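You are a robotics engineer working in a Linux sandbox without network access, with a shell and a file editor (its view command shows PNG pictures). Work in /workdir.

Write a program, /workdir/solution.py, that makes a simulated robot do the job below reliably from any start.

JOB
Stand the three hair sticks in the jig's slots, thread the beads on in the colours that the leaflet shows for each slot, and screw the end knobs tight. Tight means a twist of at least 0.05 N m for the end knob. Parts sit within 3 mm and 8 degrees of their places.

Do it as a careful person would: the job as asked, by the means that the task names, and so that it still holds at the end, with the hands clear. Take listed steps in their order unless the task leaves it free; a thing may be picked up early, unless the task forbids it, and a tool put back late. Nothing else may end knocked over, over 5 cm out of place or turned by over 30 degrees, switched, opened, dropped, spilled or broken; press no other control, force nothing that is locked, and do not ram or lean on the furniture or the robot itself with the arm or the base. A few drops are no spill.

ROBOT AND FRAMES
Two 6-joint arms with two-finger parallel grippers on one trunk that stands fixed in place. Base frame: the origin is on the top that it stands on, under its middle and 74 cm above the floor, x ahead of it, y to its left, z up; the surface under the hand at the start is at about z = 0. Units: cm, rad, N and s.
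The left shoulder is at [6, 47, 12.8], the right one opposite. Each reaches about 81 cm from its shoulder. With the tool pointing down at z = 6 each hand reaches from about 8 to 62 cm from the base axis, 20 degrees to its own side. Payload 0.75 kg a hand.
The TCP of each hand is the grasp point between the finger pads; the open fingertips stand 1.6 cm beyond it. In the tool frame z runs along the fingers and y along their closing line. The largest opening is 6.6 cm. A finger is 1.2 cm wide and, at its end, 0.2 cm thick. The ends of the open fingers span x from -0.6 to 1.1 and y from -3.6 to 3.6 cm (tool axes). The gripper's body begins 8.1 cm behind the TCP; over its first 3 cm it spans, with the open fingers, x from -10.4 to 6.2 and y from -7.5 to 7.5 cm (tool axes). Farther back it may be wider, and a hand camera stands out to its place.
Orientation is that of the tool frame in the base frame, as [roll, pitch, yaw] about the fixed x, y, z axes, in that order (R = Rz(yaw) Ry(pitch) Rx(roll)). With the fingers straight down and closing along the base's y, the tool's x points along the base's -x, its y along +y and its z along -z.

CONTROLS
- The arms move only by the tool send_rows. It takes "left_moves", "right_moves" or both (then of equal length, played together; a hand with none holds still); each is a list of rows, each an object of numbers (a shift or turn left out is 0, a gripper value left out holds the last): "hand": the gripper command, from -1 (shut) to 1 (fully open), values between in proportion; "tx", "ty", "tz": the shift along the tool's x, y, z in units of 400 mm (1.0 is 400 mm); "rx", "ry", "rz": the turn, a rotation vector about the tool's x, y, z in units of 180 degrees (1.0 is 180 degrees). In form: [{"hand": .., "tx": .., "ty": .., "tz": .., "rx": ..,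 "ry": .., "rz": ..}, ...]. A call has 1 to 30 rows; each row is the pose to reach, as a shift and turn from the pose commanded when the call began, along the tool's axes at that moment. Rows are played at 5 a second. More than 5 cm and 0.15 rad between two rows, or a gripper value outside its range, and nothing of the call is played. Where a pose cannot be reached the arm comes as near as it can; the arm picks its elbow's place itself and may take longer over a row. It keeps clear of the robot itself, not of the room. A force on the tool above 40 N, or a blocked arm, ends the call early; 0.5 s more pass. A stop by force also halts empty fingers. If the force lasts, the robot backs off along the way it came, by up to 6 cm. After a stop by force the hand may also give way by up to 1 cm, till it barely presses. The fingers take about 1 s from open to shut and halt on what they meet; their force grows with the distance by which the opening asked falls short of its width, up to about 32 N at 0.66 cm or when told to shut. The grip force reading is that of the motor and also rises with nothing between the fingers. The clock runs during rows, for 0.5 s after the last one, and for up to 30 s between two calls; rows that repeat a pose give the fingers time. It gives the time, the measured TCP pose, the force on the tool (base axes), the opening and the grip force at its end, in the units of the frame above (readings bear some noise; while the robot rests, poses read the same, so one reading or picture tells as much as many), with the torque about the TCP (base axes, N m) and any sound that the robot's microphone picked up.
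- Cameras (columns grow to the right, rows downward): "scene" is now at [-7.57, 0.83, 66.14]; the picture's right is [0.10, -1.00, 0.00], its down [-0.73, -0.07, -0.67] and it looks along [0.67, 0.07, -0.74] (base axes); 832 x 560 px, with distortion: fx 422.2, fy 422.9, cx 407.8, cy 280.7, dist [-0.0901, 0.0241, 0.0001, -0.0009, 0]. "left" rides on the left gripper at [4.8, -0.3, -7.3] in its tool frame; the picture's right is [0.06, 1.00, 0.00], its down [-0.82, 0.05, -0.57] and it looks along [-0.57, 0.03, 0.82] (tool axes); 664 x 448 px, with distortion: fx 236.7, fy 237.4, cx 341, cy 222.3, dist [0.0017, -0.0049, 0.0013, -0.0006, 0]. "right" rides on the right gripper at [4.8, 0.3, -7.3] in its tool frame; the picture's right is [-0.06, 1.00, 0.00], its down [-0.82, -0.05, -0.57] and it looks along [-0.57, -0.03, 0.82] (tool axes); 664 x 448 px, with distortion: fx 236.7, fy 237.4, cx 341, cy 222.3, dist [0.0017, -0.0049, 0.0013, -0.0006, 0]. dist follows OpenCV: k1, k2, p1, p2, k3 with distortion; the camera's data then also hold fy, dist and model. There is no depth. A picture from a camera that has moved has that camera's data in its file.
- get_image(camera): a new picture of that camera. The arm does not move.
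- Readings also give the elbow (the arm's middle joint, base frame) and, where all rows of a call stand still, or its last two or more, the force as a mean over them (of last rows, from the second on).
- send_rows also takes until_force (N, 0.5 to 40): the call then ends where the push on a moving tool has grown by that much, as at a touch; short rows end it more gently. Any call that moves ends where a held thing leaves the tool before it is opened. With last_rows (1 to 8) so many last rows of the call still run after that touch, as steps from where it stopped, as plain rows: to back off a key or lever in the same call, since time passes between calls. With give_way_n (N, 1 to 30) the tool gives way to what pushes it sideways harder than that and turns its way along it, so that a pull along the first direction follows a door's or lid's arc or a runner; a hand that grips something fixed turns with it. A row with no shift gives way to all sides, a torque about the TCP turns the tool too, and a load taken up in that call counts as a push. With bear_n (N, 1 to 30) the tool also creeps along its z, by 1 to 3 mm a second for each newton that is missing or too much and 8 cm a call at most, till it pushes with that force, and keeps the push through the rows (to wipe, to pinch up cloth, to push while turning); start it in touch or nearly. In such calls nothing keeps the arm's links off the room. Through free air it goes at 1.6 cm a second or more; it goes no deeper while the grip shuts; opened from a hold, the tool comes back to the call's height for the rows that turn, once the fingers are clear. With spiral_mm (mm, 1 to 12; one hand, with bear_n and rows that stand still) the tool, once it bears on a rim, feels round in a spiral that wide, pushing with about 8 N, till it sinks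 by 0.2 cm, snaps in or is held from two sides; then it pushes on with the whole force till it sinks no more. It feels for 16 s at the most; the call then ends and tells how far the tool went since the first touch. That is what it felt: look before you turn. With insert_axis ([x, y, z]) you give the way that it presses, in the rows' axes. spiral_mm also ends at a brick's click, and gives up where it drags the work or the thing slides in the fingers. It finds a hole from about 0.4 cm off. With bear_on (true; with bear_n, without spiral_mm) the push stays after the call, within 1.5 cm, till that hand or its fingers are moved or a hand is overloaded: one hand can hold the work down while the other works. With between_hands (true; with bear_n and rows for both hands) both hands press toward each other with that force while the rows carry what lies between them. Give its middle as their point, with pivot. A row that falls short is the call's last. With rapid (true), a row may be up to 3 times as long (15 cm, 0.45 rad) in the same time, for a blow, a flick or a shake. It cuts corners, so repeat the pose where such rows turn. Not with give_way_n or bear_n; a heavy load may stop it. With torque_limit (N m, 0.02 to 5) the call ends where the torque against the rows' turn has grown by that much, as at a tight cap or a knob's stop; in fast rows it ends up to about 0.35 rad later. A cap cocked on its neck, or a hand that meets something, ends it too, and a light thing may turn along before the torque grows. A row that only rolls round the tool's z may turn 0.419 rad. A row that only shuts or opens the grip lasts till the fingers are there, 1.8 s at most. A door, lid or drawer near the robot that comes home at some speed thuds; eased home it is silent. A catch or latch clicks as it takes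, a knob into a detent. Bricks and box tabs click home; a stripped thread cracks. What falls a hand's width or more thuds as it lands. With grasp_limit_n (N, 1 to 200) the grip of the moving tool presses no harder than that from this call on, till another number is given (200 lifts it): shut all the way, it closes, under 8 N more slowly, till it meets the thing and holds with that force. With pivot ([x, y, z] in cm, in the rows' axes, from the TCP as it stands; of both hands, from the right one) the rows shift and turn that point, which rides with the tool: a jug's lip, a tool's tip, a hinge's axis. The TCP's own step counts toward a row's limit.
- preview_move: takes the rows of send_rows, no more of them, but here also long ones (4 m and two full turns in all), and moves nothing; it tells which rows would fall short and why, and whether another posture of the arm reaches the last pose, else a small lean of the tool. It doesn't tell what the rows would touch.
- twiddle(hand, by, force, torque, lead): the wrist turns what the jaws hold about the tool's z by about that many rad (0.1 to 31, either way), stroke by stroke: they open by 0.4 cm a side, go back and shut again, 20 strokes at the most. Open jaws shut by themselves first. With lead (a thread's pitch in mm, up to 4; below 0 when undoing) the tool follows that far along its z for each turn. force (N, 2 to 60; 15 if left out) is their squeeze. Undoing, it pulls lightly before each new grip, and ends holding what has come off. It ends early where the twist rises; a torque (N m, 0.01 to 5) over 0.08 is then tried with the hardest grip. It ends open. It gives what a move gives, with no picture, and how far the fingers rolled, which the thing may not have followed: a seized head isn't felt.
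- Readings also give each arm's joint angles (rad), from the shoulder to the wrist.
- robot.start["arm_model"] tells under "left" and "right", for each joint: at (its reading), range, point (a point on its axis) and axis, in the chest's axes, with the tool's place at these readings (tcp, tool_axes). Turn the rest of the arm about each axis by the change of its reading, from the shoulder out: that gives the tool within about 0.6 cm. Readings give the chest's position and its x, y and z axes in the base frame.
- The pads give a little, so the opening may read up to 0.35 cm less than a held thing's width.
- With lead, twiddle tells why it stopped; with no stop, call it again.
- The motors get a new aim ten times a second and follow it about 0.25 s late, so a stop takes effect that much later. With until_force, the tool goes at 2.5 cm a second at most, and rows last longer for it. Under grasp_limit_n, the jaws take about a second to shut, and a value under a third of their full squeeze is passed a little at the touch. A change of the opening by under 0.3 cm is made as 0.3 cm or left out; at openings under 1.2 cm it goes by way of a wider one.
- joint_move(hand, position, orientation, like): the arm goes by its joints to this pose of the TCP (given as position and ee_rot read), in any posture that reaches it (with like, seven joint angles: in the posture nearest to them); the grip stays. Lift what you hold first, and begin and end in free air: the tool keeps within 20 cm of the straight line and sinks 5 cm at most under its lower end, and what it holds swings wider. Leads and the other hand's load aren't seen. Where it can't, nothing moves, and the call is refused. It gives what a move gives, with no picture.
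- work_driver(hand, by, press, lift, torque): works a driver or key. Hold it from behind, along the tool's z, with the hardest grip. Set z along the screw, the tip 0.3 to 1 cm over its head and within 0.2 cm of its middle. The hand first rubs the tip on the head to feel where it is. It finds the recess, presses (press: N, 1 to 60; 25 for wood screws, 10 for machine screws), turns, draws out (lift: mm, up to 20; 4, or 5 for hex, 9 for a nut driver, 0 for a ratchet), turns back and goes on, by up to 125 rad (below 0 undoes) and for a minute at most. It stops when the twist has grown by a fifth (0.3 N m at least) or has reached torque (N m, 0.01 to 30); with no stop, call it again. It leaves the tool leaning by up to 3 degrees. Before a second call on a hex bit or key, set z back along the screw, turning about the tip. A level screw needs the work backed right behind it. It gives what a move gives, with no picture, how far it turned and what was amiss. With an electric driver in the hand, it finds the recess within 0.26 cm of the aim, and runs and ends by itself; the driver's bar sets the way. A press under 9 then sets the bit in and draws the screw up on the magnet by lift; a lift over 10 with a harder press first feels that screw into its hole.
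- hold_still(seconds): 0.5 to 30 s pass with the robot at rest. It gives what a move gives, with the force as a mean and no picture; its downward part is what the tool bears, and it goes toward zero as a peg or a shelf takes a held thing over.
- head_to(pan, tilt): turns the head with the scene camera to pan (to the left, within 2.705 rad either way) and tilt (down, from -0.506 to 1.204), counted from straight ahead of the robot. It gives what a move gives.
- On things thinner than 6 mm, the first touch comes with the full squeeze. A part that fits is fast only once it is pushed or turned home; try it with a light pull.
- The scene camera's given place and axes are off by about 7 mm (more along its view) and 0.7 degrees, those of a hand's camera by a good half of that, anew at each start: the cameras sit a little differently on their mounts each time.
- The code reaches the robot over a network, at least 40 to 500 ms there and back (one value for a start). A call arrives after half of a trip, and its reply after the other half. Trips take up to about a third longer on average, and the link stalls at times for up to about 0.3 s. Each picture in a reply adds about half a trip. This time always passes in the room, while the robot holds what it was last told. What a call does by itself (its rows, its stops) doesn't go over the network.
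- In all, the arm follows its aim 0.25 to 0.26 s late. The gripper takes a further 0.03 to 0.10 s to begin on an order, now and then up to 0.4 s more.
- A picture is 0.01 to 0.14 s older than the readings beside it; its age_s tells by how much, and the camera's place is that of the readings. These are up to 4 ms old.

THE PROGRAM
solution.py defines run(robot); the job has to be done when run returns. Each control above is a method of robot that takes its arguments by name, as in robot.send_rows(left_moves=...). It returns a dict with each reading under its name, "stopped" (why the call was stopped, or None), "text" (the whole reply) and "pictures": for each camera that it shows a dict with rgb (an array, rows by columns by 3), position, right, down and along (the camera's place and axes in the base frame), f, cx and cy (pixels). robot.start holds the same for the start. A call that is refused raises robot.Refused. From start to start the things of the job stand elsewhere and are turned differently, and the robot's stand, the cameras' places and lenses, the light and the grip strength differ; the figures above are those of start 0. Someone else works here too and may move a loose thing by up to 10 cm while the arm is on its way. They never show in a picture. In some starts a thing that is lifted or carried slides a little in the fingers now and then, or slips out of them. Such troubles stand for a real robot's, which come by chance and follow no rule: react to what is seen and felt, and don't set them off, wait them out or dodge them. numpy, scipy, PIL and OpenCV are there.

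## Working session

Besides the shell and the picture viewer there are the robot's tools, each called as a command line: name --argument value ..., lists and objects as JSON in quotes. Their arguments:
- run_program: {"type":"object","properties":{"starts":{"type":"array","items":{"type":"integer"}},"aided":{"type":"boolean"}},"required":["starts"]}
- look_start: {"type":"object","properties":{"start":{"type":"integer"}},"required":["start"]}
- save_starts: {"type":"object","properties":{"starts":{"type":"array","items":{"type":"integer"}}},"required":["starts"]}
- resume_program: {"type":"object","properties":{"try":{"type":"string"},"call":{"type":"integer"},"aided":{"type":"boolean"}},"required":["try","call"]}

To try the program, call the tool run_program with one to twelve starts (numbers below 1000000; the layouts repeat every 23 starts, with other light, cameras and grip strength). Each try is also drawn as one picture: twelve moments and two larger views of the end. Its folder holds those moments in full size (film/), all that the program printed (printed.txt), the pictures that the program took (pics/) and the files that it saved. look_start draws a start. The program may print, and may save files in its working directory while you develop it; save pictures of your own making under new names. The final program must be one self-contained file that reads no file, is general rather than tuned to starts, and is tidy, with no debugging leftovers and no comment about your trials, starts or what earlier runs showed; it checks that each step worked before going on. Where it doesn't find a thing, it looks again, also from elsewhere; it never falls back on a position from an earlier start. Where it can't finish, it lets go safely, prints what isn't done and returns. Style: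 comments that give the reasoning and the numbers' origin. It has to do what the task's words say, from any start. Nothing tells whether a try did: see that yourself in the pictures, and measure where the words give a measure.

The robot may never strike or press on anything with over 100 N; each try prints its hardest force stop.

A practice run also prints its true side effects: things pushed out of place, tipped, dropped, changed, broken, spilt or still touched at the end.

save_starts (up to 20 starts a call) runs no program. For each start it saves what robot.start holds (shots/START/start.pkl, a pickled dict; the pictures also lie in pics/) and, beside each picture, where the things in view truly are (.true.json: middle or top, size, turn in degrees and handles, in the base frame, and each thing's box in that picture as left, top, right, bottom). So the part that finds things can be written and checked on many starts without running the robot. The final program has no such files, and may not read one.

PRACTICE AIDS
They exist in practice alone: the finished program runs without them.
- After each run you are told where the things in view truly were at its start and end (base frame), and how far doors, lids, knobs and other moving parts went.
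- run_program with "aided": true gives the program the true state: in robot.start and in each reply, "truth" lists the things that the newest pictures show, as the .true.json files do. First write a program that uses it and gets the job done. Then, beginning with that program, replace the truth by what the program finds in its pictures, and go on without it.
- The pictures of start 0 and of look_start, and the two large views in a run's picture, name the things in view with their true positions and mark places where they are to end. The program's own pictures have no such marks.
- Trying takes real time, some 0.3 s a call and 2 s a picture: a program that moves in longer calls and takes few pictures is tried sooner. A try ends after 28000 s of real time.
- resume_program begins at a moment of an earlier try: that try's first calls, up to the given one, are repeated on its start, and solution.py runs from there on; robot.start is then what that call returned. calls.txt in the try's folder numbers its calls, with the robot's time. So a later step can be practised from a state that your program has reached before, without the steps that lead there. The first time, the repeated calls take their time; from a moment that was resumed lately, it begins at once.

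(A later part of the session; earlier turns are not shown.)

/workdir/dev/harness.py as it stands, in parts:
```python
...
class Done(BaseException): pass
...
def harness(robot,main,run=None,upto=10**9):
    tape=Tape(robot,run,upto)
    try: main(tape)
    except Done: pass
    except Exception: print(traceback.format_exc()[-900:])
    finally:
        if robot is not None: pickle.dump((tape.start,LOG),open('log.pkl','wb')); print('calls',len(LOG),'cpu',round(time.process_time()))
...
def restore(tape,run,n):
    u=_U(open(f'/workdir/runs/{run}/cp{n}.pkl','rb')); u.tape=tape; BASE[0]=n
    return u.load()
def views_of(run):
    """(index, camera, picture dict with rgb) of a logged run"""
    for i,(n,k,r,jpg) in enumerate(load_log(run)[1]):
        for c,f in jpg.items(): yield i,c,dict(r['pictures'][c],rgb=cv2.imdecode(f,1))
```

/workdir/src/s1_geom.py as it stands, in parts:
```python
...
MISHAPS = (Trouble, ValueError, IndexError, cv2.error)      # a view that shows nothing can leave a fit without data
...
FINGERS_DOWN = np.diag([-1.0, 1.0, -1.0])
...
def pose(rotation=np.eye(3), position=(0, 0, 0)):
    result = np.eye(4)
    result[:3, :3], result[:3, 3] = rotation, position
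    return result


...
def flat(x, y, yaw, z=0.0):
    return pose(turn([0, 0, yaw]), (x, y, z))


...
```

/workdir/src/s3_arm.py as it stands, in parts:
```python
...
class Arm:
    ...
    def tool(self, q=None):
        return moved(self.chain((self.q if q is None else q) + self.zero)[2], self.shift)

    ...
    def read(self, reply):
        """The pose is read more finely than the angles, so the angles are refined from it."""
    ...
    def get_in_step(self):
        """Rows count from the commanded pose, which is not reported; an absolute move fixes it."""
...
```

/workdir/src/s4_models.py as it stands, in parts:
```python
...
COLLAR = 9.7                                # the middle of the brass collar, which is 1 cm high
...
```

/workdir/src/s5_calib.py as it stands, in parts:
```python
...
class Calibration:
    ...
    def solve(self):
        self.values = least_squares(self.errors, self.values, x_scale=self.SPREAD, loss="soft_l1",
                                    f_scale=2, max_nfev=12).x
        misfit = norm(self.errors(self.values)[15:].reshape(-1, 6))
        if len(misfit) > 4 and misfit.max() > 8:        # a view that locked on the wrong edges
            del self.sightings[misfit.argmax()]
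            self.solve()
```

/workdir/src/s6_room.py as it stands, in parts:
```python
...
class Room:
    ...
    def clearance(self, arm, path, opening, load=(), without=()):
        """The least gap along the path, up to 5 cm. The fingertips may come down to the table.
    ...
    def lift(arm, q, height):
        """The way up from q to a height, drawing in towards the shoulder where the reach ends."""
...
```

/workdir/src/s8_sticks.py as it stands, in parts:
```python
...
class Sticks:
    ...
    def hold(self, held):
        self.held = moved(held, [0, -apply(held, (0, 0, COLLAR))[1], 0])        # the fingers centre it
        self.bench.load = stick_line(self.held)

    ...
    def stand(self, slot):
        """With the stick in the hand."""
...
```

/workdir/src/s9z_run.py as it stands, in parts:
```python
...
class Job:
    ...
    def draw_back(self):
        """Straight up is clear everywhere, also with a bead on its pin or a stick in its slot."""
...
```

```bash
cd /workdir && cat src/s3_arm.py; cat dev/r9.py; cat runs/053*/printed.txt | tail -50; python dev/k15.py runs/050_*
```

```text
# ---------------------------------------------------------------- the arms

JOINTS = [0, 1, 3, 4, 5, 6]     # of the seven readings the third is a joint with no range
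FULL_OPENING = 6.6
WRIST_TO_TCP = 20.1             # from the arm model
LEAST_ELBOW = 0.6               # the elbow is straight at 0.2; nearer to that, poses get touchy
LEAST_WRIST = 0.4               # likewise the wrist, which is straight at 0


class Arm:
    """One arm, driven in joint space so that friction and zero errors can be allowed for."""

    def __init__(self, robot, side):
        self.robot, self.side = robot, side
        model, chest = robot.start["arm_model"][side], np.array(robot.start["chest position"])
        self.model_angles = np.array(model["at"])[JOINTS]
        self.limits = np.array(model["range"])[JOINTS]
        self.points = np.array(model["point"])[JOINTS] + chest
        self.axes = unit(np.array(model["axis"])[JOINTS])
        self.model_tool = pose(Rotation.from_matrix(np.transpose(model["tool_axes"])).as_matrix(),
                               np.array(model["tcp"]) + chest)
        self.shoulder = self.points[1]
        self.zero = np.zeros(6)             # true joint angle minus its reading
        self.shift = np.zeros(3)            # the arm's place relative to where the head saw the jig
        self.mount = np.eye(4)              # the hand camera in the tool frame
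        # Each joint rests short of its command by  offset + friction * (sign of its last motion).
        # Both are tracked by a Kalman filter; the first guesses are typical readings, in mrad.
        self.lag = np.array([[0, 0, 0, 0, 0, 0], [3, 11, 8.5, 10, 3.5, 3]]).T / 1000
        self.lag_cov = np.array([np.diag(v) ** 2 for v in zip([3, 10, 10, 4, 5, 3], [1.5, 4, 3, 4, 2, 1.5])]) / 1e6
        self.read(robot.start)
        self.command, self.in_step = self.q.copy(), False

    # -- kinematics

    def chain(self, q):
        """Joint axes, points on them, and the tool's pose at the true angles q."""
        rotation, shift, axes, points = np.eye(3), np.zeros(3), np.empty((6, 3)), np.empty((6, 3))
        for i in range(6):
            axes[i], points[i] = rotation @ self.axes[i], rotation @ self.points[i] + shift
            step = turn(axes[i] * (q[i] - self.model_angles[i]))
            rotation, shift = step @ rotation, step @ (shift - points[i]) + points[i]
        return axes, points, pose(rotation, shift) @ self.model_tool

    def invert(self, goal, q):
        """Damped Newton steps from q; a turn of 1 rad counts as 20 cm."""
        for _ in range(30):
            axes, points, tool = self.chain(q)
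            error = np.r_[goal[:3, 3] - tool[:3, 3], 20 * turn_vector(goal[:3, :3] @ tool[:3, :3].T)]
            if norm(error) < 1e-3:
                return q, True
            jacobian = np.vstack([np.cross(axes, tool[:3, 3] - points).T, 20 * axes.T])
            step = np.linalg.solve(jacobian.T @ jacobian + 0.01 * np.eye(6), jacobian.T @ error)
            q = q + step * min(1, 0.4 / np.abs(step).max())
        return q, False

    def tool(self, q=None):
        return moved(self.chain((self.q if q is None else q) + self.zero)[2], self.shift)

    def solve(self, goal, near=None):
        """The readings at which the tool is truly at goal (elbow up), or None if out of reach."""
        goal = moved(goal, -self.shift)
        wrist = goal[:3, 3] - WRIST_TO_TCP * goal[:3, 2] - self.shoulder
        if not 12 < norm(wrist) < 60:
            return None
        if near is None:
            bend = 2 * np.arccos(norm(wrist) / 60.6)            # both links are 30.3 long
            lift = np.pi / 2 - np.arcsin(wrist[2] / norm(wrist)) - bend / 2
            sense = np.sign(self.axes[0, 2])                    # the arms are mirror images of each other
            near = np.array([sense * heading(wrist), lift - 0.2, bend + 0.2, 0, 0, 0])
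            in_wrist = Rotation.from_matrix(self.chain(near)[2][:3, :3].T @ goal[:3, :3])
            near[3:] = in_wrist.as_euler("ZYZ") * [sense, 1, sense]
        q, found = self.invert(goal, near + self.zero)
        q = q - self.zero
        inside = np.all(q > self.limits[:, 0] + 0.08) and np.all(q < self.limits[:, 1] - 0.08)
        return q if found and inside and q[2] > LEAST_ELBOW and q[4] > LEAST_WRIST else None

    # -- talking to the robot

    def read(self, reply):
        """The pose is read more finely than the angles, so the angles are refined from it."""
        self.reply = reply
        tool = pose(Rotation.from_euler("xyz", reply[self.side + "_ee_rot"]).as_matrix(),
                    reply[self.side + "_position"])
        self.q = self.invert(tool, np.array(reply[self.side + "_joint angles"])[JOINTS])[0]
        self.width = reply[self.side + "_gripper_width"]
        self.squeeze = reply[self.side + "_grasp_force"]

    def get_in_step(self):
        """Rows count from the commanded pose, which is not reported; an absolute move fixes it."""
        self.command = self.q + self.lag[:, 0]
        tool = self.chain(self.command)[2]
        self.read(self.robot.joint_move(
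            hand=self.side, position=tool[:3, 3].tolist(), like=np.insert(self.command, 2, 0).tolist(),
            orientation=Rotation.from_matrix(tool[:3, :3]).as_euler("xyz").tolist()))
        self.in_step = True

    def send(self, commands, opening=None, **options):
        """Plays joint commands as rows, 30 to a call. Returns False if a torque_limit ended them."""
        for first in range(0, len(commands), 30):
            origin, rows = inverse(self.chain(self.command)[2]), []
            for q in commands[first:first + 30]:
                row = six_of(origin @ self.chain(q)[2]) / [40, 40, 40, np.pi, np.pi, np.pi]
                rows.append(dict(zip(("tx", "ty", "tz", "rx", "ry", "rz"), row.tolist())))
                if opening is not None:
                    rows[-1]["hand"] = float(2 * opening / FULL_OPENING - 1)
            self.read(self.robot.send_rows(**{self.side + "_moves": rows}, **options))
            self.command = q
            stopped = self.reply["stopped"]
            if stopped:                         # after a stop the measured pose is the commanded one
                self.command, self.in_step = self.q.copy(), False
                if "torque_limit" in options and "torque" in stopped:
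                    return False
                raise Trouble(stopped.split(";")[0])
        return True

    def follow(self, path, speed=3.0, free=True, **options):
        """Runs through joint readings at up to speed cm a row, easing in and out.

        In free air the lag that is left at the end trains the friction model."""
        path = np.vstack([self.q, path])
        tools = [self.tool(q) for q in path]
        steps = [six_of(inverse(a) @ b) for a, b in zip(tools, tools[1:])]
        rows = np.r_[0, np.cumsum([max(norm(s[:3]) / speed, norm(s[3:]) / min(0.11, speed / 12), 1e-6)
                                   for s in steps])]
        pace = np.ones(int(np.ceil(rows[-1])) + 1)
        pace[0], pace[-1] = 0.6, 0.4
        commands, last, run = [], self.q, np.zeros(6)
        for at in np.cumsum(pace) * rows[-1] / pace.sum():
            q = np.array([np.interp(at, rows, path[:, j]) for j in range(6)])
            run = np.where((q - last) * run > 0, run + q - last, q - last)
            commands.append(q + self.lag[:, 0] + self.lag[:, 1] * np.clip(run / 0.001, -1, 1))
            last = q
        self.send(commands + commands[-1:], **options)
        if free and np.abs(self.command - self.q - self.lag[:, 0]).max() > 0.07:        # friction makes up to 0.03
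            self.command, self.in_step = self.q.copy(), False
            raise Trouble(f"the {self.side} arm fell short")
        travel = norm((self.q - path[0])[:5])
        # The offsets come from gravity, so they drift as the posture changes, most in the big joints.
        self.lag_cov[:, 0, 0] += (np.array([5, 40, 40, 5, 20, 3]) / 1000 * travel) ** 2 + 3e-4 ** 2
        for j in range(6):
            if free and min(abs(run[j]), np.abs(self.q[j] - path[:, j]).max()) > 0.002:
                seen = np.array([1, np.sign(run[j])])
                gain = self.lag_cov[j] @ seen / (seen @ self.lag_cov[j] @ seen + 0.002 ** 2)
                self.lag[j] += gain * (self.command[j] - self.q[j] - seen @ self.lag[j])
                self.lag_cov[j] -= np.outer(gain, seen @ self.lag_cov[j])

    def straight(self, goal, q=None):
        """Joint readings along the straight line to goal, or None if it leaves the reach."""
        q = self.q if q is None else q
        start, path = self.tool(q), []
        six = six_of(inverse(start) @ goal)
        count = int(max(norm(six[:3]) / 1.5, norm(six[3:]) / 0.15)) + 1
        for k in range(1, count + 1):
            q = self.solve(start @ nudge(six * k / count), q)
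            if q is None:
                return None
            path.append(q)
        return path

    def go(self, goal, **options):
        path = self.straight(goal)
        if path is None:
            raise Trouble(f"the {self.side} hand cannot reach {goal[:3, 3].round(1)}")
        self.follow(path, **options)

    def miss(self, goal):
        """Where the tool is relative to goal, along goal's axes."""
        return (inverse(goal) @ self.tool())[:3, 3]

    def reach(self, goal, tolerance, speed=0.6):
        """A move in free air that is repeated while friction leaves it short."""
        for _ in range(4):
            self.go(goal, speed=speed)
            if np.all(np.abs(self.miss(goal)) < tolerance):
                break

    def grip(self, opening, **options):
        self.send([self.command] * 2, opening, **options)

    def holds(self, width=None):
        """The pads give, so the opening reads up to 0.35 less than the width between them."""
        return self.squeeze > 3 and (self.width > 0.2 if width is None else -0.35 < self.width - width < 0.12)

    def relax(self):
        """Takes the allowance for friction out of the command, so the tool presses on nothing."""
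        self.send([self.q + self.lag[:, 0]] * 2)

    def roll(self, angle, step, **options):
        """Turns only the last joint, to a reading. Returns False if a torque_limit ended it."""
        angles = np.linspace(self.command[5], angle, int(abs(angle - self.command[5]) / step) + 2)
        return self.send([np.r_[self.command[:5], a] for a in np.r_[angles[1:], angle]], **options)
exec(open('/workdir/dev/harness.py').read())
def main(tape):
    job=restore(tape,'052_start136',95); b=job.bench; s=job.sticks
    for arm in b.arms: arm.read(tape.start); arm.command=arm.q.copy(); arm.in_step=False
    b.left.get_in_step(); b.parked.discard(b.left)
    s.home=s.mouths[1]; b.room.things.pop(('racked',1)); s.hold(pose(FINGERS_DOWN,(0.2,0,0.55+COLLAR))@flat(0,0,np.radians(156)))
    for attempt in range(1,9):
        try:
            job.draw_back(); job.stand(attempt,1); print('stood at attempt',attempt); break
        except Lost as t: print('lost',t); break
        except (*MISHAPS,tape.Refused) as t: print('trouble',t); note('TROUBLE',t,traceback.format_exc()[-300:])
    job.finish()
def run(robot): harness(robot,main)
trouble the blade was not made out
trouble no clear way for the left hand to [20.7 12.5 10.9]
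trouble the blade was not made out
trouble no clear way for the left hand to [20.7 12.5 10.8]
trouble the blade was not made out
trouble no clear way for the left hand to [20.7 12.5 10.7]
trouble the blade was not made out
trouble no clear way for the left hand to [20.7 12.5 10.7]
Traceback (most recent call last):
  File "<string>", line 49, in harness
  File "solution.py", line 12, in main
    job.finish()
    ~~~~~~~~~~^^
  File "/workdir/src/s9z_run.py", line 116, in finish
    self.rescue.to_rack()
    ~~~~~~~~~~~~~~~~~~~^^
  File "/workdir/src/s8b_fallen.py", line 203, in to_rack
    self.lay_down()
    ~~~~~~~~~~~~~^^
  File "/workdir/src/s8b_fallen.py", line 151, in lay_down
    bench.travel(arm, moved(tool, 5 * UP))
    ~~~~~~~~~~~~^^^^^^^^^^^^^^^^^^^^^^^^^^
  File "/workdir/src/s7_job.py", line 64, in travel
    self.drive(arm, goal, opening, without, margin)
    ~~~~~~~~~~^^^^^^^^^^^^^^^^^^^^^^^^^^^^^^^^^^^^^
  File "/workdir/src/s7_job.py", line 76, in drive
    raise Trouble(f"no clear way for the {arm.side} hand to {goal[:3, 3].round(1)}")
<run_path>.Trouble: no clear way for the left hand to [20.7 12.5 10.7]

calls 158 cpu 12
numpy/_core/fromnumeric.py:3860: RuntimeWarning: Mean of empty slice.
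  return _methods._mean(a, axis=axis, dtype=dtype,
numpy/_core/_methods.py:144: RuntimeWarning: invalid value encountered in scalar divide
  ret = ret.dtype.type(ret / rcount)
Traceback (most recent call last):
  File "/workdir/dev/k15.py", line 9, in <module>
    J=true_jig(flat(*c,0)); out=[]
               ~~~~^^^^^^
TypeError: Value after * must be an iterable, not numpy.float64
```

```bash
cd /workdir && cat dev/k15.py; ls runs | tail -30; ls runs/050_start134; tail -40 runs/053*/notes.txt; cat dev/harness.py
```

```text
# each knob's place, from the last two opposite views over it, with the camera placed by the jig itself
exec(open('/workdir/dev/lib.py').read())
import os
def note(*a): pass
mount=pose(Rotation.from_matrix(np.transpose([[0.06,1,0],[-.82,.05,-.57],[-.57,.03,.82]])).as_matrix(),(4.8,-.3,-7.3))
for run in sys.argv[1:]:
    ns=sorted(int(os.path.basename(f).split('_')[0]) for f in glob.glob(f'runs/{run}/pics/*_left.png'))[-6:]
    V=[pic(run,n,'left') for n in ns]; c=np.mean([v.camera[:2,3] for v in V],0)
    J=true_jig(flat(*c,0)); out=[]
    for k,v in enumerate(V):
        mask_fingers(v,mount,3.0); tcp=pose(position=(v.camera@inverse(mount))[:3,3])
        best=max((Fit(jig_edges,[(v,v.camera)],moved(J,s),[1,1,1,.04,.04,.04],(30,12,5,3,1.5,1.5),pivot=tcp) for s in [(0,0,0)]*2+[(1,0,0),(-1,0,0),(0,1,0),(0,-1,0),(0,0,1.5),(0,0,-1.5)]),key=lambda f:f.support)
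        v.camera=J@inverse(best.frame)@v.camera; v.image*=white_balance(v,J)
        knob=Part('knob',J@flat(0,SLOTS[k//2],0,SEAT+BEAD_FLOOR+BEAD*4.5)); p=find_topmost(v,knob)
        out.append(np.full(3,np.nan) if p is None or best.support<.7 else p-knob.place)
    m=np.reshape(out,(3,2,3)).mean(1); print(run,'knob off (mm):',(10*norm(m[:,:2])).round(1))
046_start119
046_start120
046_start121
046_start122
046_start123
046_start124
046_start125
046_start126
047_start119
047_start124
049_start127
049_start128
049_start129
049_start130
049_start131
049_start132
049_start133
049_start142
050_start134
050_start135
050_start136
050_start137
050_start138
050_start139
050_start140
050_start141
050_start147
050_start148
052_start136
053_start136
calls.txt
film
film.png
pics
printed.txt
solution.py
<run_path>.Trouble: no clear way for the left hand to [20.7 12.5 10.8]

92| held 1 0.82 [-0.33 -0.02  0.13] [3.19 1.06 9.1 ]
92| point [0.6 0.2] 0.71
119| turn 149 0.27 [0.03 0.03 0.03 0.42 0.76 0.84 0.98 0.95 0.96 0.97 0.95 0.88]
119| TROUBLE the blade was not made out nd
    sticks.stand(slot)
    ~~~~~~~~~~~~^^^^^^
  File "/workdir/src/s8_sticks.py", line 249, in stand
    self.find_turn()
    ~~~~~~~~~~~~~~^^
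  File "/workdir/src/s8_sticks.py", line 157, in find_turn
    raise Trouble("the blade was not made out")
<run_path>.Trouble: the blade was not made out

119| TROUBLE no clear way for the left hand to [20.7 12.5 10.7] ive(arm, goal, opening, without, margin)
    ~~~~~~~~~~^^^^^^^^^^^^^^^^^^^^^^^^^^^^^^^^^^^^^
  File "/workdir/src/s7_job.py", line 76, in drive
    raise Trouble(f"no clear way for the {arm.side} hand to {goal[:3, 3].round(1)}")
<run_path>.Trouble: no clear way for the left hand to [20.7 12.5 10.7]

131| held 1 0.81 [-0.36 -0.02  0.18] [3.2  1.02 9.14]
131| point [0.62 0.2 ] 0.68
158| turn 149 0.27 [0.03 0.03 0.03 0.42 0.77 0.85 0.96 0.96 0.97 0.98 0.95 0.88]
158| TROUBLE the blade was not made out nd
    sticks.stand(slot)
    ~~~~~~~~~~~~^^^^^^
  File "/workdir/src/s8_sticks.py", line 249, in stand
    self.find_turn()
    ~~~~~~~~~~~~~~^^
  File "/workdir/src/s8_sticks.py", line 157, in find_turn
    raise Trouble("the blade was not made out")
<run_path>.Trouble: the blade was not made out

158| TROUBLE no clear way for the left hand to [20.7 12.5 10.7] ive(arm, goal, opening, without, margin)
    ~~~~~~~~~~^^^^^^^^^^^^^^^^^^^^^^^^^^^^^^^^^^^^^
  File "/workdir/src/s7_job.py", line 76, in drive
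    raise Trouble(f"no clear way for the {arm.side} hand to {goal[:3, 3].round(1)}")
<run_path>.Trouble: no clear way for the left hand to [20.7 12.5 10.7]

exec(open('/workdir/dev/lib.py').read())
import os,time,traceback,copy
LOG=[]; T0=time.time(); QUIET=False
def fmt(w):
    if isinstance(w,(float,np.floating)): return '%.2f'%w
    if isinstance(w,(list,tuple)): return '['+' '.join(fmt(x) for x in w)+']'
    return str(w)
def note(*words):
    line='%d| '%len(LOG)+' '.join(fmt(w) for w in words)
    if QUIET is not None:
        with open(NOTES,'a') as f: f.write(line+'\n')
    else: print(line)
NOTES='notes.txt'
def strip(r):
    r=dict(r)
    if 'pictures' in r: r['pictures']={k:{a:b for a,b in p.items() if a!='rgb'} for k,p in r['pictures'].items()}
    return r
def load_log(run):
    start,log=pickle.load(open(f'/workdir/runs/{run}/log.pkl','rb')); return start,log
class Done(BaseException): pass
class Tape:
    """Replays the first calls of an earlier run, then goes live; logs everything."""
    def __init__(s,robot,run=None,upto=10**9):
        s.robot=robot; s.old=[]; s.truth=[]
        if run: s.start,s.old=load_log(run); s.old=s.old[:upto]
        else: s.start=robot.start
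        s.Refused=getattr(robot,'Refused',KeyError)
    def __getattr__(s,name):
        def call(**kw):
            if len(LOG)<len(s.old):
                n,k,r,jpg=s.old[len(LOG)]
                if n!=name: print('REPLAY MISMATCH',len(LOG),n,name); raise Done()
                LOG.append((n,k,r,jpg)); r=copy.deepcopy(r)
                for c,f in jpg.items(): r['pictures'][c]['rgb']=cv2.imdecode(f,1)
            else:
                if s.robot is None: raise Done()
                r=getattr(s.robot,name)(**kw)
                LOG.append((name,kw,strip(r),{c:cv2.imencode('.png',np.asarray(p['rgb']),[cv2.IMWRITE_PNG_COMPRESSION,1])[1] for c,p in r.get('pictures',{}).items()}))
                if r.get('stopped'): note('STOPPED',name,r['stopped'])
            if r.get('truth'): s.truth=r['truth']
            return r
        return call
def near_truth(tape,p,word=''):
    c=[t for t in tape.truth if word in t['name']]
    if not c: return None
    t=min(c,key=lambda t:norm(np.subtract(t['centre'],p))); return t['name'],t['centre'],t['yaw'],t['tilt'],t['foot_top_z']
def harness(robot,main,run=None,upto=10**9):
    tape=Tape(robot,run,upto)
    try: main(tape)
    except Done: pass
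    except Exception: print(traceback.format_exc()[-900:])
    finally:
        if robot is not None: pickle.dump((tape.start,LOG),open('log.pkl','wb')); print('calls',len(LOG),'cpu',round(time.process_time()))
import io
class _P(pickle.Pickler):
    def persistent_id(s,o):
        if isinstance(o,Tape): return 'TAPE'
        if isinstance(o,type) and globals().get(o.__name__) is o: return o.__name__
class _U(pickle.Unpickler):
    def persistent_load(s,n): return s.tape if n=='TAPE' else globals()[n]
BASE=[0]
def checkpoint(obj,folder='.'):
    n=BASE[0]+len(LOG)
    with open(f'{folder}/cp{n}.pkl','wb') as f: _P(f).dump(obj)
    return n
def restore(tape,run,n):
    u=_U(open(f'/workdir/runs/{run}/cp{n}.pkl','rb')); u.tape=tape; BASE[0]=n
    return u.load()
def views_of(run):
    """(index, camera, picture dict with rgb) of a logged run"""
    for i,(n,k,r,jpg) in enumerate(load_log(run)[1]):
        for c,f in jpg.items(): yield i,c,dict(r['pictures'][c],rgb=cv2.imdecode(f,1))
```

```bash
cd /workdir && python dev/k15.py 050_start134 050_start135 050_start137 050_start138 050_start139 050_start140 050_start141 050_start147 050_start148 2>&1 | tail -12; ls runs/053_start136 | head -20
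```

```text
050_start134 knob off (mm): [1.4 1.1 1.2]
050_start135 knob off (mm): [0.5 0.6 0.5]
050_start137 knob off (mm): [1.  1.  0.6]
050_start138 knob off (mm): [1.1 0.8 0.8]
050_start139 knob off (mm): [1.8 0.8 0.5]
050_start140 knob off (mm): [0.4 0.8 1.8]
050_start141 knob off (mm): [0.6 1.7 2.5]
050_start147 knob off (mm): [0.3 1.  0.8]
050_start148 knob off (mm): [0.6 0.5 1.7]
calls.txt
film
film.png
log.pkl
notes.txt
pics
printed.txt
solution.py
```

```bash
cd /workdir && cat src/s9_parts.py
```

```text
# ---------------------------------------------------------------- beads and knobs on the table

LOOKALIKE = {"yellow": "knob", "knob": "yellow"}


def resting(kind, spot, ground, stance, yaw):
    """A part at rest. On its head, a knob has its origin 0.9 above the ground."""
    height = {1: BEAD / 2, 0: SHAPES[kind][1] / 2, -1: 0.9}[stance]
    axes = {1: np.eye(3), 0: np.roll(np.eye(3), 1, 0), -1: FINGERS_DOWN}[stance]
    return Part(kind, flat(*spot[:2], yaw, ground + height) @ pose(axes), ground=ground)


def hue_map(view, kind):
    """How much each pixel of a close view has a kind's colour. Glare may be any kind's.

    Brass and yellow have log(blue / green) under -1, wood in shadow -0.6; log(red / green) is 0.35 and 0.22."""
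    tone = tones(view.image)
    hue = likeness(tone, kind)
    if kind in LOOKALIKE:
        redness = (tone[..., 0] - 0.285) * (8 if kind == "knob" else -8)
        hue = np.clip(-2 * tone[..., 1] - 1.2, 0, 1) * np.clip(0.8 + redness, 0, 1)
    return np.float32(np.maximum(hue, np.clip((view.image.mean(2) - 200) / 60, 0, 0.5)))


def shift_part(view, hues, part, reach):
    """Shifts a part over its ground to where it has edges round it and its colour inside. Returns a score."""
    _, pixels, normals = part.edges()(view, inverse(view.camera) @ part.frame)
    if len(pixels) < 12:
        return 0.0
    shifts, middle = level_shifts(reach, 0.045), view.project(part.place)
    moves, pixels, normals = (view.project(part.place + shifts) - middle)[:, None], pixels[::2], normals[::2]
    change = norm(sample(view.image, pixels + moves + normals) - sample(view.image, pixels + moves - normals))
    colour = sample(hues, middle + 0.68 * (pixels - middle) + moves).mean(1)
    score = (change / (change + 25)).mean(1) * (0.15 + colour) * np.exp(-0.15 * norm(shifts) ** 2)
    part.frame = moved(part.frame, shifts[score.argmax()])
    return score.max()


def fit_part(view, part, slack, reaches):
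    """Fits a part that rests on its ground within slack of its pose."""
    spin = 0.15 if part.sides or part.stance == 0 else 0
    return Fit(part.edges(), [(view, view.camera)], part.frame, [slack, slack, 0.09, 0, 0, spin], reaches,
               pivot=pose(position=part.place))


def merit(view, hues, part):
    """Fits a part and rates the fit: by its edges, and by its colour, which has to end at them.

    Outlines are much the same in any stance, so marks on top count too: a dark hole where none
    should be, and the streaks that its flutes make along a lying knob."""
    fit = fit_part(view, part, 0.1, (3, 2, 1.5))
    if not fit.count:
        return 0.0
    part.frame = fit.frame
    middle, light, top = view.project(part.place), view.image.mean(2), part.place + 0.55 * UP
    outline = solid_edges([part.outline], held=True)(view, inverse(view.camera) @ part.frame)[1] - middle
    inside, outside = (sample(hues, middle + scale * outline).mean() for scale in (0.68, 1.3))
    value = fit.support + 0.25 * inside - 0.4 * outside * (part.kind != "white")        # the plate is white too
    if part.stance == 0 or (part.kind, part.stance) == ("knob", 1):
        hole, face = (np.median(sample(light, view.project(top + ring(radius, 0, 12)))) for radius in (0.1, 0.45))
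        value -= 0.3 * np.clip(2 * np.log((face + 8) / (hole + 8)) - 0.5, 0, 1)
    if (part.kind, part.stance) == ("knob", 0):
        patch, axis = top + level_shifts(0.45, 0.06), part.frame[:3, 2]
        along, across = (np.std(sample(light, view.project(patch + 0.08 * way)) - sample(light, view.project(patch)))
                         for way in (axis, np.cross(UP, axis)))
        value += 0.4 * ((across - along) / (across + along + 1) - 0.2)
    return value


def resight(view, part):
    """The merit and the pose of a part that should still be within 0.5 cm of its pose.

    Flat sides that mirror their surroundings can lead the shift astray, so the pose as it was is tried too."""
    hues, trials = hue_map(view, part.kind), part.looks()
    for trial in trials:
        shift_part(view, hues, trial, 0.5)
    return max(((merit(view, hues, trial), trial.frame) for trial in trials + part.looks()), key=lambda pair: pair[0])


def guesses(view, near):
    """What may rest within 1.4 cm of a listed part: for each kind and stance a merit and the part."""
    maps = {kind: hue_map(view, kind) for kind in SHAPES}
    firsts = [resting(kind, near.place, near.ground, 1, 0) for kind in SHAPES]
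    scores, found = [shift_part(view, maps[part.kind], part, 1.4) for part in firsts], {}
    for first, score in zip(firsts, scores):
        kind, hues = first.kind, maps[first.kind]
        if score > 0.6 * max(scores) or kind == near.kind:
            turns = {1: 360 // (first.sides or 360), 0: 180} if kind != "knob" else {1: 1, 0: 360, -1: 1}
            for stance, period in turns.items():
                yaws, rated = np.radians(range(0, period, 20)), []
                for trials in zip(*(resting(kind, first.place, near.ground, stance, yaw).looks() for yaw in yaws)):
                    likely = sorted(trials, key=lambda part: -shift_part(view, hues, part, 0.4))[:5]
                    rated += [(merit(view, hues, part), part) for part in likely]
                found[kind, stance] = max(rated, key=lambda pair: pair[0])
    return found


class Stock:
    """Keeps track of the loose parts, and looks for those that are missing."""

    def __init__(self, bench):
        self.bench, self.room, self.parts = bench, bench.room, []
        self.upset = set()                  # the kinds of which one may no longer be on its foot

    def enter(self, part):
        """A doubtful find is listed, but is no obstacle."""
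        solid = part.sure or part.score > 0.4 and not part.ground
        self.room.things[part] = (post_points(*part.place[:2], 0.85, 1.5) + part.ground * UP)[:None if solid else 0]
        if part not in self.parts:
            self.parts.append(part)

    def remove(self, part):
        self.parts.remove(part)
        del self.room.things[part]

    def update(self, views, area=WORK_AREA, ground=0.0):
        """Enters what the views show at one level; returns the known parts that they show.

        With the head turned, its camera may put a part 2 cm from where a hand's camera does."""
        seen = []
        for found in find_parts(views, self.room.fixtures(), area, ground):
            def distance(known):
                alike = found.kind in (known.kind, LOOKALIKE.get(known.kind)) and known not in seen and known.score
                return norm(known.place - found.place) / (2.2 if alike else 1.2)

            if self.room.ground(found.place) == ground and not self.room.on_robot(found.place):
                part = min(self.parts, key=distance, default=found)
                if distance(part) > 1:
                    part = found
                elif found.score > part.score and part not in seen:
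                    part.kind, part.frame, part.ground = found.kind, found.frame, ground
                    part.score, part.sure = found.score, False
                self.enter(part)
                seen.append(part)
        return seen

    def choose(self, kind, searches):
        """The likeliest part of a kind. The longer the search, the less likely it has to be."""
        def rank(part):
            doubt = 0.45 - 0.04 * part.score if part.kind == LOOKALIKE.get(kind) and not part.sure else 0
            return (part.score if part.kind == kind else min(doubt, 0.7 * part.score)) * 0.7 ** part.failures

        for enough in np.linspace(0.4, 0.05, 15):
            best = max(self.parts, key=rank, default=None)
            if best and rank(best) > enough:
                return best
            view = next(searches, None)
            if view:
                self.update([view])
                for frame, half in self.room.ledges.values():
                    self.update([view], around(frame[:3, 3], max(half) + 2), half[2])
                note("search", kind, [(part.kind, part.score, part.place) for part in self.parts if part.kind == kind])
        return None

    def identify(self, views, part):
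        """Settles what a part is and how it rests, from ever more close views till they leave no doubt.

        A merit counts by what it has over 0.5. Things that are not of the kit stay under 0.78."""
        totals, best, mean = {}, {}, 0.0
        for count, view in enumerate(views, 1):
            for (kind, stance), (value, guess) in guesses(view, part).items():
                value -= 0.0 if stance == 1 else 0.04 if kind in self.upset else 0.2
                value -= 0.0 if kind == part.kind else 0.1 * norm(guess.place - part.place) ** 2 + 0.04
                totals[kind, stance] = totals.get((kind, stance), 0) + max(value - 0.46, 0)
                best[kind, stance] = max(best.get((kind, stance), (-9, None)), (value, guess), key=lambda pair: pair[0])
            first, second = sorted(totals, key=totals.get, reverse=True)[:2]
            mean, (top, guess) = 0.5 + totals[first] / count, best[first]
            note("  is it", first, mean, second, totals[first] - totals[second], guess.place - part.place, guess.frame[:3, 2])
            if mean < 0.6 or mean > 0.85 and totals[first] - totals[second] > 0.12:
                break
        part.score, part.sure = 0.0, False      # it stays listed, so a false find is not tried again and again
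        enough = 0.72 - 0.02 * min(part.failures, 5)        # a last hope gets the benefit of the doubt
        if mean > enough and top > enough + 0.02:
            part.kind, part.frame, part.score, part.sure = guess.kind, guess.frame, 1.0, True
            for double in [other for other in self.parts if other is not part and norm(other.place - part.place) < 1.2]:
                self.remove(double)
        self.enter(part)
        if mean:
            self.update([view], around(part.place, 7), part.ground)
        return part.sure


class Picker:
    """Picks parts off the table, and moves those that the left hand cannot take upright."""

    def __init__(self, bench, stock):
        self.bench, self.room, self.stock = bench, bench.room, stock
        self.held = None                    # the part in a hand

    @staticmethod
    def grasp(part, yaw, tilt, aside):
        tool = fingertip_grasp(part.place, part.place[2] - part.ground, yaw, tilt)
        # A knob has to sit on the wrist's axis to be turned, and high, to leave the fingers off the beads.
        return tool @ pose(position=(0.25, 0, -0.15) if part.kind == "knob" and tilt == aside == 0 else (aside, 0, 0))

    def plan(self, arm, part, square, side=0.0):
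        """The yaw, tilt and sideways shift that take a part with the most room, or None.

        A square grasp meets the part's sides, as nearly along its hole as can be. Any other serves
        only for a look, or to get the part out of a corner. side turns the yaw that is liked best."""
        count = 24 if not square else (part.sides or 24) if part.stance else 2
        first = heading(part.frame[:, 0 if part.stance else 2])
        liked = heading(part.place - arm.shoulder) + side + 0.7 * (part.failures // 2) * (-1) ** part.failures
        ways = []
        for way in itertools.product(wrap(first + np.arange(count) * 2 * np.pi / count), TILTS,
                                     (0,) if square else (0, 0.35, -0.35)):
            yaw, tilt, aside = way
            if square:
                along = -self.grasp(part, *way)[:3, 2] @ part.frame[:3, 2]
                cost = 2 * np.arccos(np.clip(along if part.kind == "knob" else abs(along), -1, 1))
                cost += 2 * (tilt != 0 and part.stance == 1) + 0.1 * abs(wrap(yaw - liked))
            else:
                cost = 2 * abs(tilt) + 3 * abs(aside) + (0.8 if side else 0.1) * abs(wrap(yaw - liked))
                cost += abs(np.sin(2 * (yaw - first))) * (part.stance == 0 and not side)
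            cost += sum(0.9 for old in part.tried if abs(wrap(yaw - old[0])) < 0.7 and abs(tilt - old[1]) < 0.2)
            ways.append((cost, way))
        best = np.inf, None
        for cost, way in sorted(ways):
            path = [arm.solve(back(self.grasp(part, *way), distance)) for distance in (0, 3, 6) if cost < best[0]]
            if path and all(q is not None for q in path):
                gap = self.room.clearance(arm, path[2 * bool(side):], part.width + 1.2, without=self.room.under(part))
                if gap > (0.25 if square else 0.1) and cost + max(1 - gap, 0) < best[0]:
                    best = cost + max(1 - gap, 0), way
        return best[1]

    def way_for(self, part, choices):
        """The arm and the way for a part, and whether that is square. The left arm is preferred."""
        bench = self.bench
        for square, arm in itertools.product(choices, bench.arms):
            way = self.plan(arm, part, square)
            if way and arm not in bench.calibrated:
                self.stock.update(bench.calibrate(arm))
                way = self.plan(arm, part, square)
            if way:
                return arm, way, square
        return None, None, False

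    def close_views(self, arm, part):
        """From 6 cm off and from three sides, as the lamp's glare on a flat top shows from one side only."""
        for side in (0, 1.6, -1.6):
            way = self.plan(arm, part, False, side) or self.plan(arm, part, False, 0.1)
            if way:
                self.bench.travel(arm, back(self.grasp(part, *way), 6), part.width + 1.2)
                yield self.bench.look(arm)

    def pick(self, arm, part, way, square):
        bench, opening, (yaw, tilt, aside) = self.bench, part.width + 1.2, way
        part.tried.append(way)
        bench.travel(arm, back(self.grasp(part, *way), 5), opening)
        arm.go(back(self.grasp(part, *way), 2.5), speed=1.2)
        value, frame = resight(bench.look(arm), part)
        note("close", part.kind, value, frame[:3, 3] - part.place)
        if value < 0.45:
            raise Trouble(f"the {part.kind} part is no longer in place")
        yaw += square * turn_vector(frame @ inverse(part.frame))[2]
        part.frame = frame
        tool = self.grasp(part, yaw, tilt, aside)
        arm.reach(back(tool, 1.1), 0.2)
        arm.reach(tool, (0.1, 0.2, 0.13), 0.4)
        held = inverse(arm.tool()) @ part.frame
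        arm.grip(0, grasp_limit_n=15)
        note("grip", arm.miss(tool), arm.width, arm.squeeze)
        if not (arm.holds(part.width) if square else arm.holds() and arm.width < 2.1):
            arm.grip(opening)
            self.stock.upset.add(part.kind)
            raise Trouble(f"the fingers missed the {part.kind} part")
        if part.kind != "knob" and held[2, 2] > 0:      # a bead is the same either way up
            held = held @ pose(turn([0, np.pi, 0]))
        self.stock.remove(part)
        self.held = Part(part.kind, pose(held[:3, :3], held[:3, 3] * [1, 0, 1]))
        bench.load = [self.held.place]
        arm.go(back(arm.tool(), 3), speed=1.5, free=False)

    def release(self, arm, opening):
        arm.grip(opening)
        self.held, self.bench.load = None, ()

    def sight_held(self, arm, views):
        """Fits the part between the fingers. If it has slid between the views, the last one counts.

        Where its outline is faint, it is enough that narrow and wide searches end at the same place."""
        part, fits = self.held, []
        for use, slack in ((views, 1), (views[-1:], 1), (views[-1:], 2.5)):
            fits.append(Fit(part.edges(True), [(view, arm.mount) for view in use], part.frame,
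                            slack * np.array([0.15, 0.04, 0.1, 0.02, 0.06, 0.04]), (10 * slack, 4, 2, 1.5),
                            pivot=pose(position=part.place)))
            note("held", fits[-1].support, fits[-1].count, fits[-1].frame[:3, 3], fits[-1].frame[:3, 3] - part.place)
            agreed = len(fits) == 3 and np.ptp([fit.frame[:3, 3] for fit in fits], axis=0).max() < 0.1
            best = max(fits, key=lambda fit: fit.support)
            if best.support > (0.42 if agreed else 0.5):
                part.frame = best.frame
                return True
        return False

    def setting_down(self, arm, spot, yaw):
        """The tool pose that sets the held part on a spot, on its foot if possible, and the part at rest there.

        Let go within 30 degrees of a stance it rocks into it; it would tip over at about 40."""
        axis = self.held.frame[:3, 2]
        tilt = np.arctan2(-axis[0], -axis[2]) if abs(axis[1]) < 0.4 else 0
        if abs(tilt) > max(TILTS) + 0.55:
            tilt -= np.copysign(np.pi / 2, tilt)
        tool = pointing_down((0, 0, 0), yaw, np.clip(tilt, min(TILTS), max(TILTS)))
        fingertips, frame = np.vstack([finger_corners(arm.width, side)[:2] for side in (-1, 1)]), tool @ self.held.frame
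        lowest = min(apply(frame, self.held.outline)[:, 2].min(), apply(tool, fingertips)[:, 2].min())
        stance = int(frame[2, 2] / 0.8)
        return (moved(tool, np.r_[spot - frame[:2, 3], 0.05 - lowest]),
                resting(self.held.kind, spot, 0.0, stance, heading(frame[:, 0 if stance else 2])))

    def free_place(self, arm):
        """A spot and a yaw for setting the part down, if possible where the left hand can take it best."""
        places = []
        for spot in itertools.islice(self.bench.free_spots(arm, 2.8), 30):
            for yaw in heading(spot - arm.shoulder[:2]) + np.array([0, 0.7, -0.7, 1.6, -1.6, 3.1]):
                tool, part = self.setting_down(arm, spot, yaw)
                path = [arm.solve(back(tool, distance)) for distance in (0, 2.5, 5)]
                if all(q is not None for q in path) and self.room.clearance(arm, path, 3.0, self.bench.load) > 0.8:
                    way = self.plan(self.bench.left, part, True)
                    if way and abs(way[1]) == (0 if part.stance == 1 else max(TILTS)):
                        return spot, yaw
                    places.append((spot, yaw))
        if not places:
            raise Trouble("there is no free spot to set the part down")
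        return places[RANDOM.integers(len(places))]

    def put_down(self, arm):
        bench, held = self.bench, self.held
        for _ in range(4):
            spot, yaw = self.free_place(arm)
            bench.travel(arm, back(self.setting_down(arm, spot, yaw)[0], 5))
            view = bench.look(arm)
            self.sight_held(arm, [view])
            outline = view.project(held.outline * 1.15, inverse(arm.mount) @ held.frame)
            cv2.fillConvexPoly(view.free, cv2.convexHull(np.int32(outline)), 0)
            self.stock.update([view], around(spot, 5))
            if self.room.floor_gap(np.r_[spot, 0]) > 2:
                break
        tool, part = self.setting_down(arm, spot, yaw)
        arm.go(back(tool, 1.2), speed=1.2)
        arm.reach(tool, (0.3, 0.3, 0.15), 0.4)
        note("put", arm.miss(tool), spot, part.stance)
        self.release(arm, arm.width + 1.3)
        part.sure = True
        self.stock.enter(part)
        self.stock.upset.add(part.kind)
        arm.go(back(tool, 5), speed=1.5)

    def fetch(self, kind):
        """Ends with a part of the kind upright in the left hand."""
        bench, stock, searches = self.bench, self.stock, self.bench.searches()
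        for _ in range(20):
            part = stock.choose(kind, searches)
            if part is None:
                continue
            # How it rests is seen only from close by; till then any way to it will do for a look.
            first_arm = self.way_for(part, [False])[0] or bench.left
            note("fetch", kind, part.kind, part.score, part.place, first_arm.side)
            found = stock.identify(self.close_views(first_arm, part), part)
            part.failures += not found or part.kind == kind
            if not found or part.kind != kind:
                continue
            arm, way, square = self.way_for(part, [True, False])
            if way and arm is not first_arm:            # each arm has its own small errors
                found = stock.identify(self.close_views(arm, part), part)
                way = found and part.kind == kind and self.plan(arm, part, square)
            note("way", arm and arm.side, way, square)
            if way:
                self.pick(arm, part, way, square)
                if arm is bench.left and square and way[1] == 0 and part.stance == 1:
                    return
                self.put_down(arm)
        raise Lost(f"no {kind} part could be taken")
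```

```bash
cd /workdir && cat > dev/k18.py <<'EOF'
exec(open('/workdir/dev/harness.py').read())
QUIET=None
def main(tape):
    job=restore(tape,'052_start136',95); b=job.bench; s=job.sticks
    for arm in b.arms: arm.read(tape.start); arm.command=arm.q.copy(); arm.in_step=False
    b.left.get_in_step(); b.parked.discard(b.left)
    s.home=s.mouths[1]; b.room.things.pop(('racked',1)); s.hold(pose(FINGERS_DOWN,(0.2,0,0.55+COLLAR))@flat(0,0,np.radians(156)))
    old=b.drive
    def drive(arm,goal,*a,**k):
        try: old(arm,goal,*a,**k)
        except Trouble:
            q=arm.solve(goal); print('q',q); print(goal.round(2)); print('held',s.held.round(2))
            print('here',b.room.clearance(arm,[arm.q],arm.width,b.load))
            if q is not None:
                print('goal',b.room.clearance(arm,[q],arm.width,b.load),b.room.clearance(arm,[q],arm.width,()))
                for h in (9,14,20,24,28,33):
                    up,down=b.room.lift(arm,arm.q,h),b.room.lift(arm,q,h)
                    print(h,len(up),len(down),arm.tool(down[-1])[:3,3],b.room.clearance(arm,down,arm.width,b.load),b.room.clearance(arm,np.linspace(up[-1],down[-1],30),arm.width,b.load))
            raise Done()
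    b.drive=drive
    for attempt in range(1,3):
        try:
            job.draw_back(); job.stand(attempt,1); print('stood at attempt',attempt); break
        except (*MISHAPS,) as t: print('trouble',t)
harness(None,main,'053_start136')
EOF
python dev/k18.py 2>&1 | tail -40; grep -n "SECTION\|^BLADE\|^COLLAR" src/*.py | head
```

```text
14| held 4 0.84 [-0.35 -0.03  0.13] [3.   1.17 9.15]
14| point [0.48 0.08] 0.66
41| turn 149 0.26 [0.03 0.03 0.03 0.43 0.76 0.83 0.96 0.95 0.96 0.99 0.95 0.87]
trouble the blade was not made out
q [0.95 0.02 2.08 0.71 0.92 1.61]
[[-0.42 -0.87 -0.27 20.73]
 [-0.72  0.5  -0.47 12.46]
 [ 0.55  0.   -0.84 10.9 ]
 [ 0.    0.    0.    1.  ]]
held [[ 0.83  0.39 -0.39  3.48]
 [ 0.37 -0.92 -0.13  1.25]
 [-0.41 -0.04 -0.91  9.15]
 [ 0.    0.    0.    1.  ]]
here 5.0
goal 3.6395413562207395 3.6395413562207395
9 1 1 [20.73 12.46 10.9 ] 3.6395413562207395 0.0
14 1 4 [20.73 12.46 14.  ] 3.6395413562207395 0.0
20 1 8 [20.73 12.46 20.  ] 3.6395413562207395 0.0
24 1 10 [20.73 12.46 24.  ] 3.6395413562207395 0.0
28 1 13 [20.73 12.46 28.  ] 3.6395413562207395 0.0
33 1 16 [20.73 12.46 33.  ] 3.6395413562207395 0.27644343549725753
src/s4_models.py:149:COLLAR = 9.7                                # the middle of the brass collar, which is 1 cm high
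src/s4_models.py:153:SECTION = np.vstack([rectangle(0.15, 0.35, 0), rectangle(0.1, 0.4, 0)])          # its edges are bevelled
src/s4_models.py:154:BLADE = np.vstack([rectangle(0.05, 0.08, 0), SECTION + UP, SECTION + 9.2 * UP])
src/s4_models.py:155:COLLAR_RIM = [(ring(0.58, 10.2), 2)]
src/s8_sticks.py:154:        misfit = [np.std(np.ptp(across @ turn(yaw * UP) @ SECTION.T, axis=1) - widths) for yaw in yaws]
```

```bash
cd /workdir && cat > dev/k19.py <<'EOF'
exec(open('/workdir/dev/harness.py').read())
ims=[p['rgb'] for i,c,p in views_of('053_start136') if c=='scene' and i<42][1:]
print(len(ims))
crop=[cv2.resize(np.asarray(im)[130:430,250:600],None,fx=1,fy=1) for im in ims[:12]]
M=np.vstack([np.hstack(crop[k:k+4]) for k in (0,4,8)])
cv2.imwrite('v/a.png',M[...,::-1])
EOF
python dev/k19.py
```

```text
12
```

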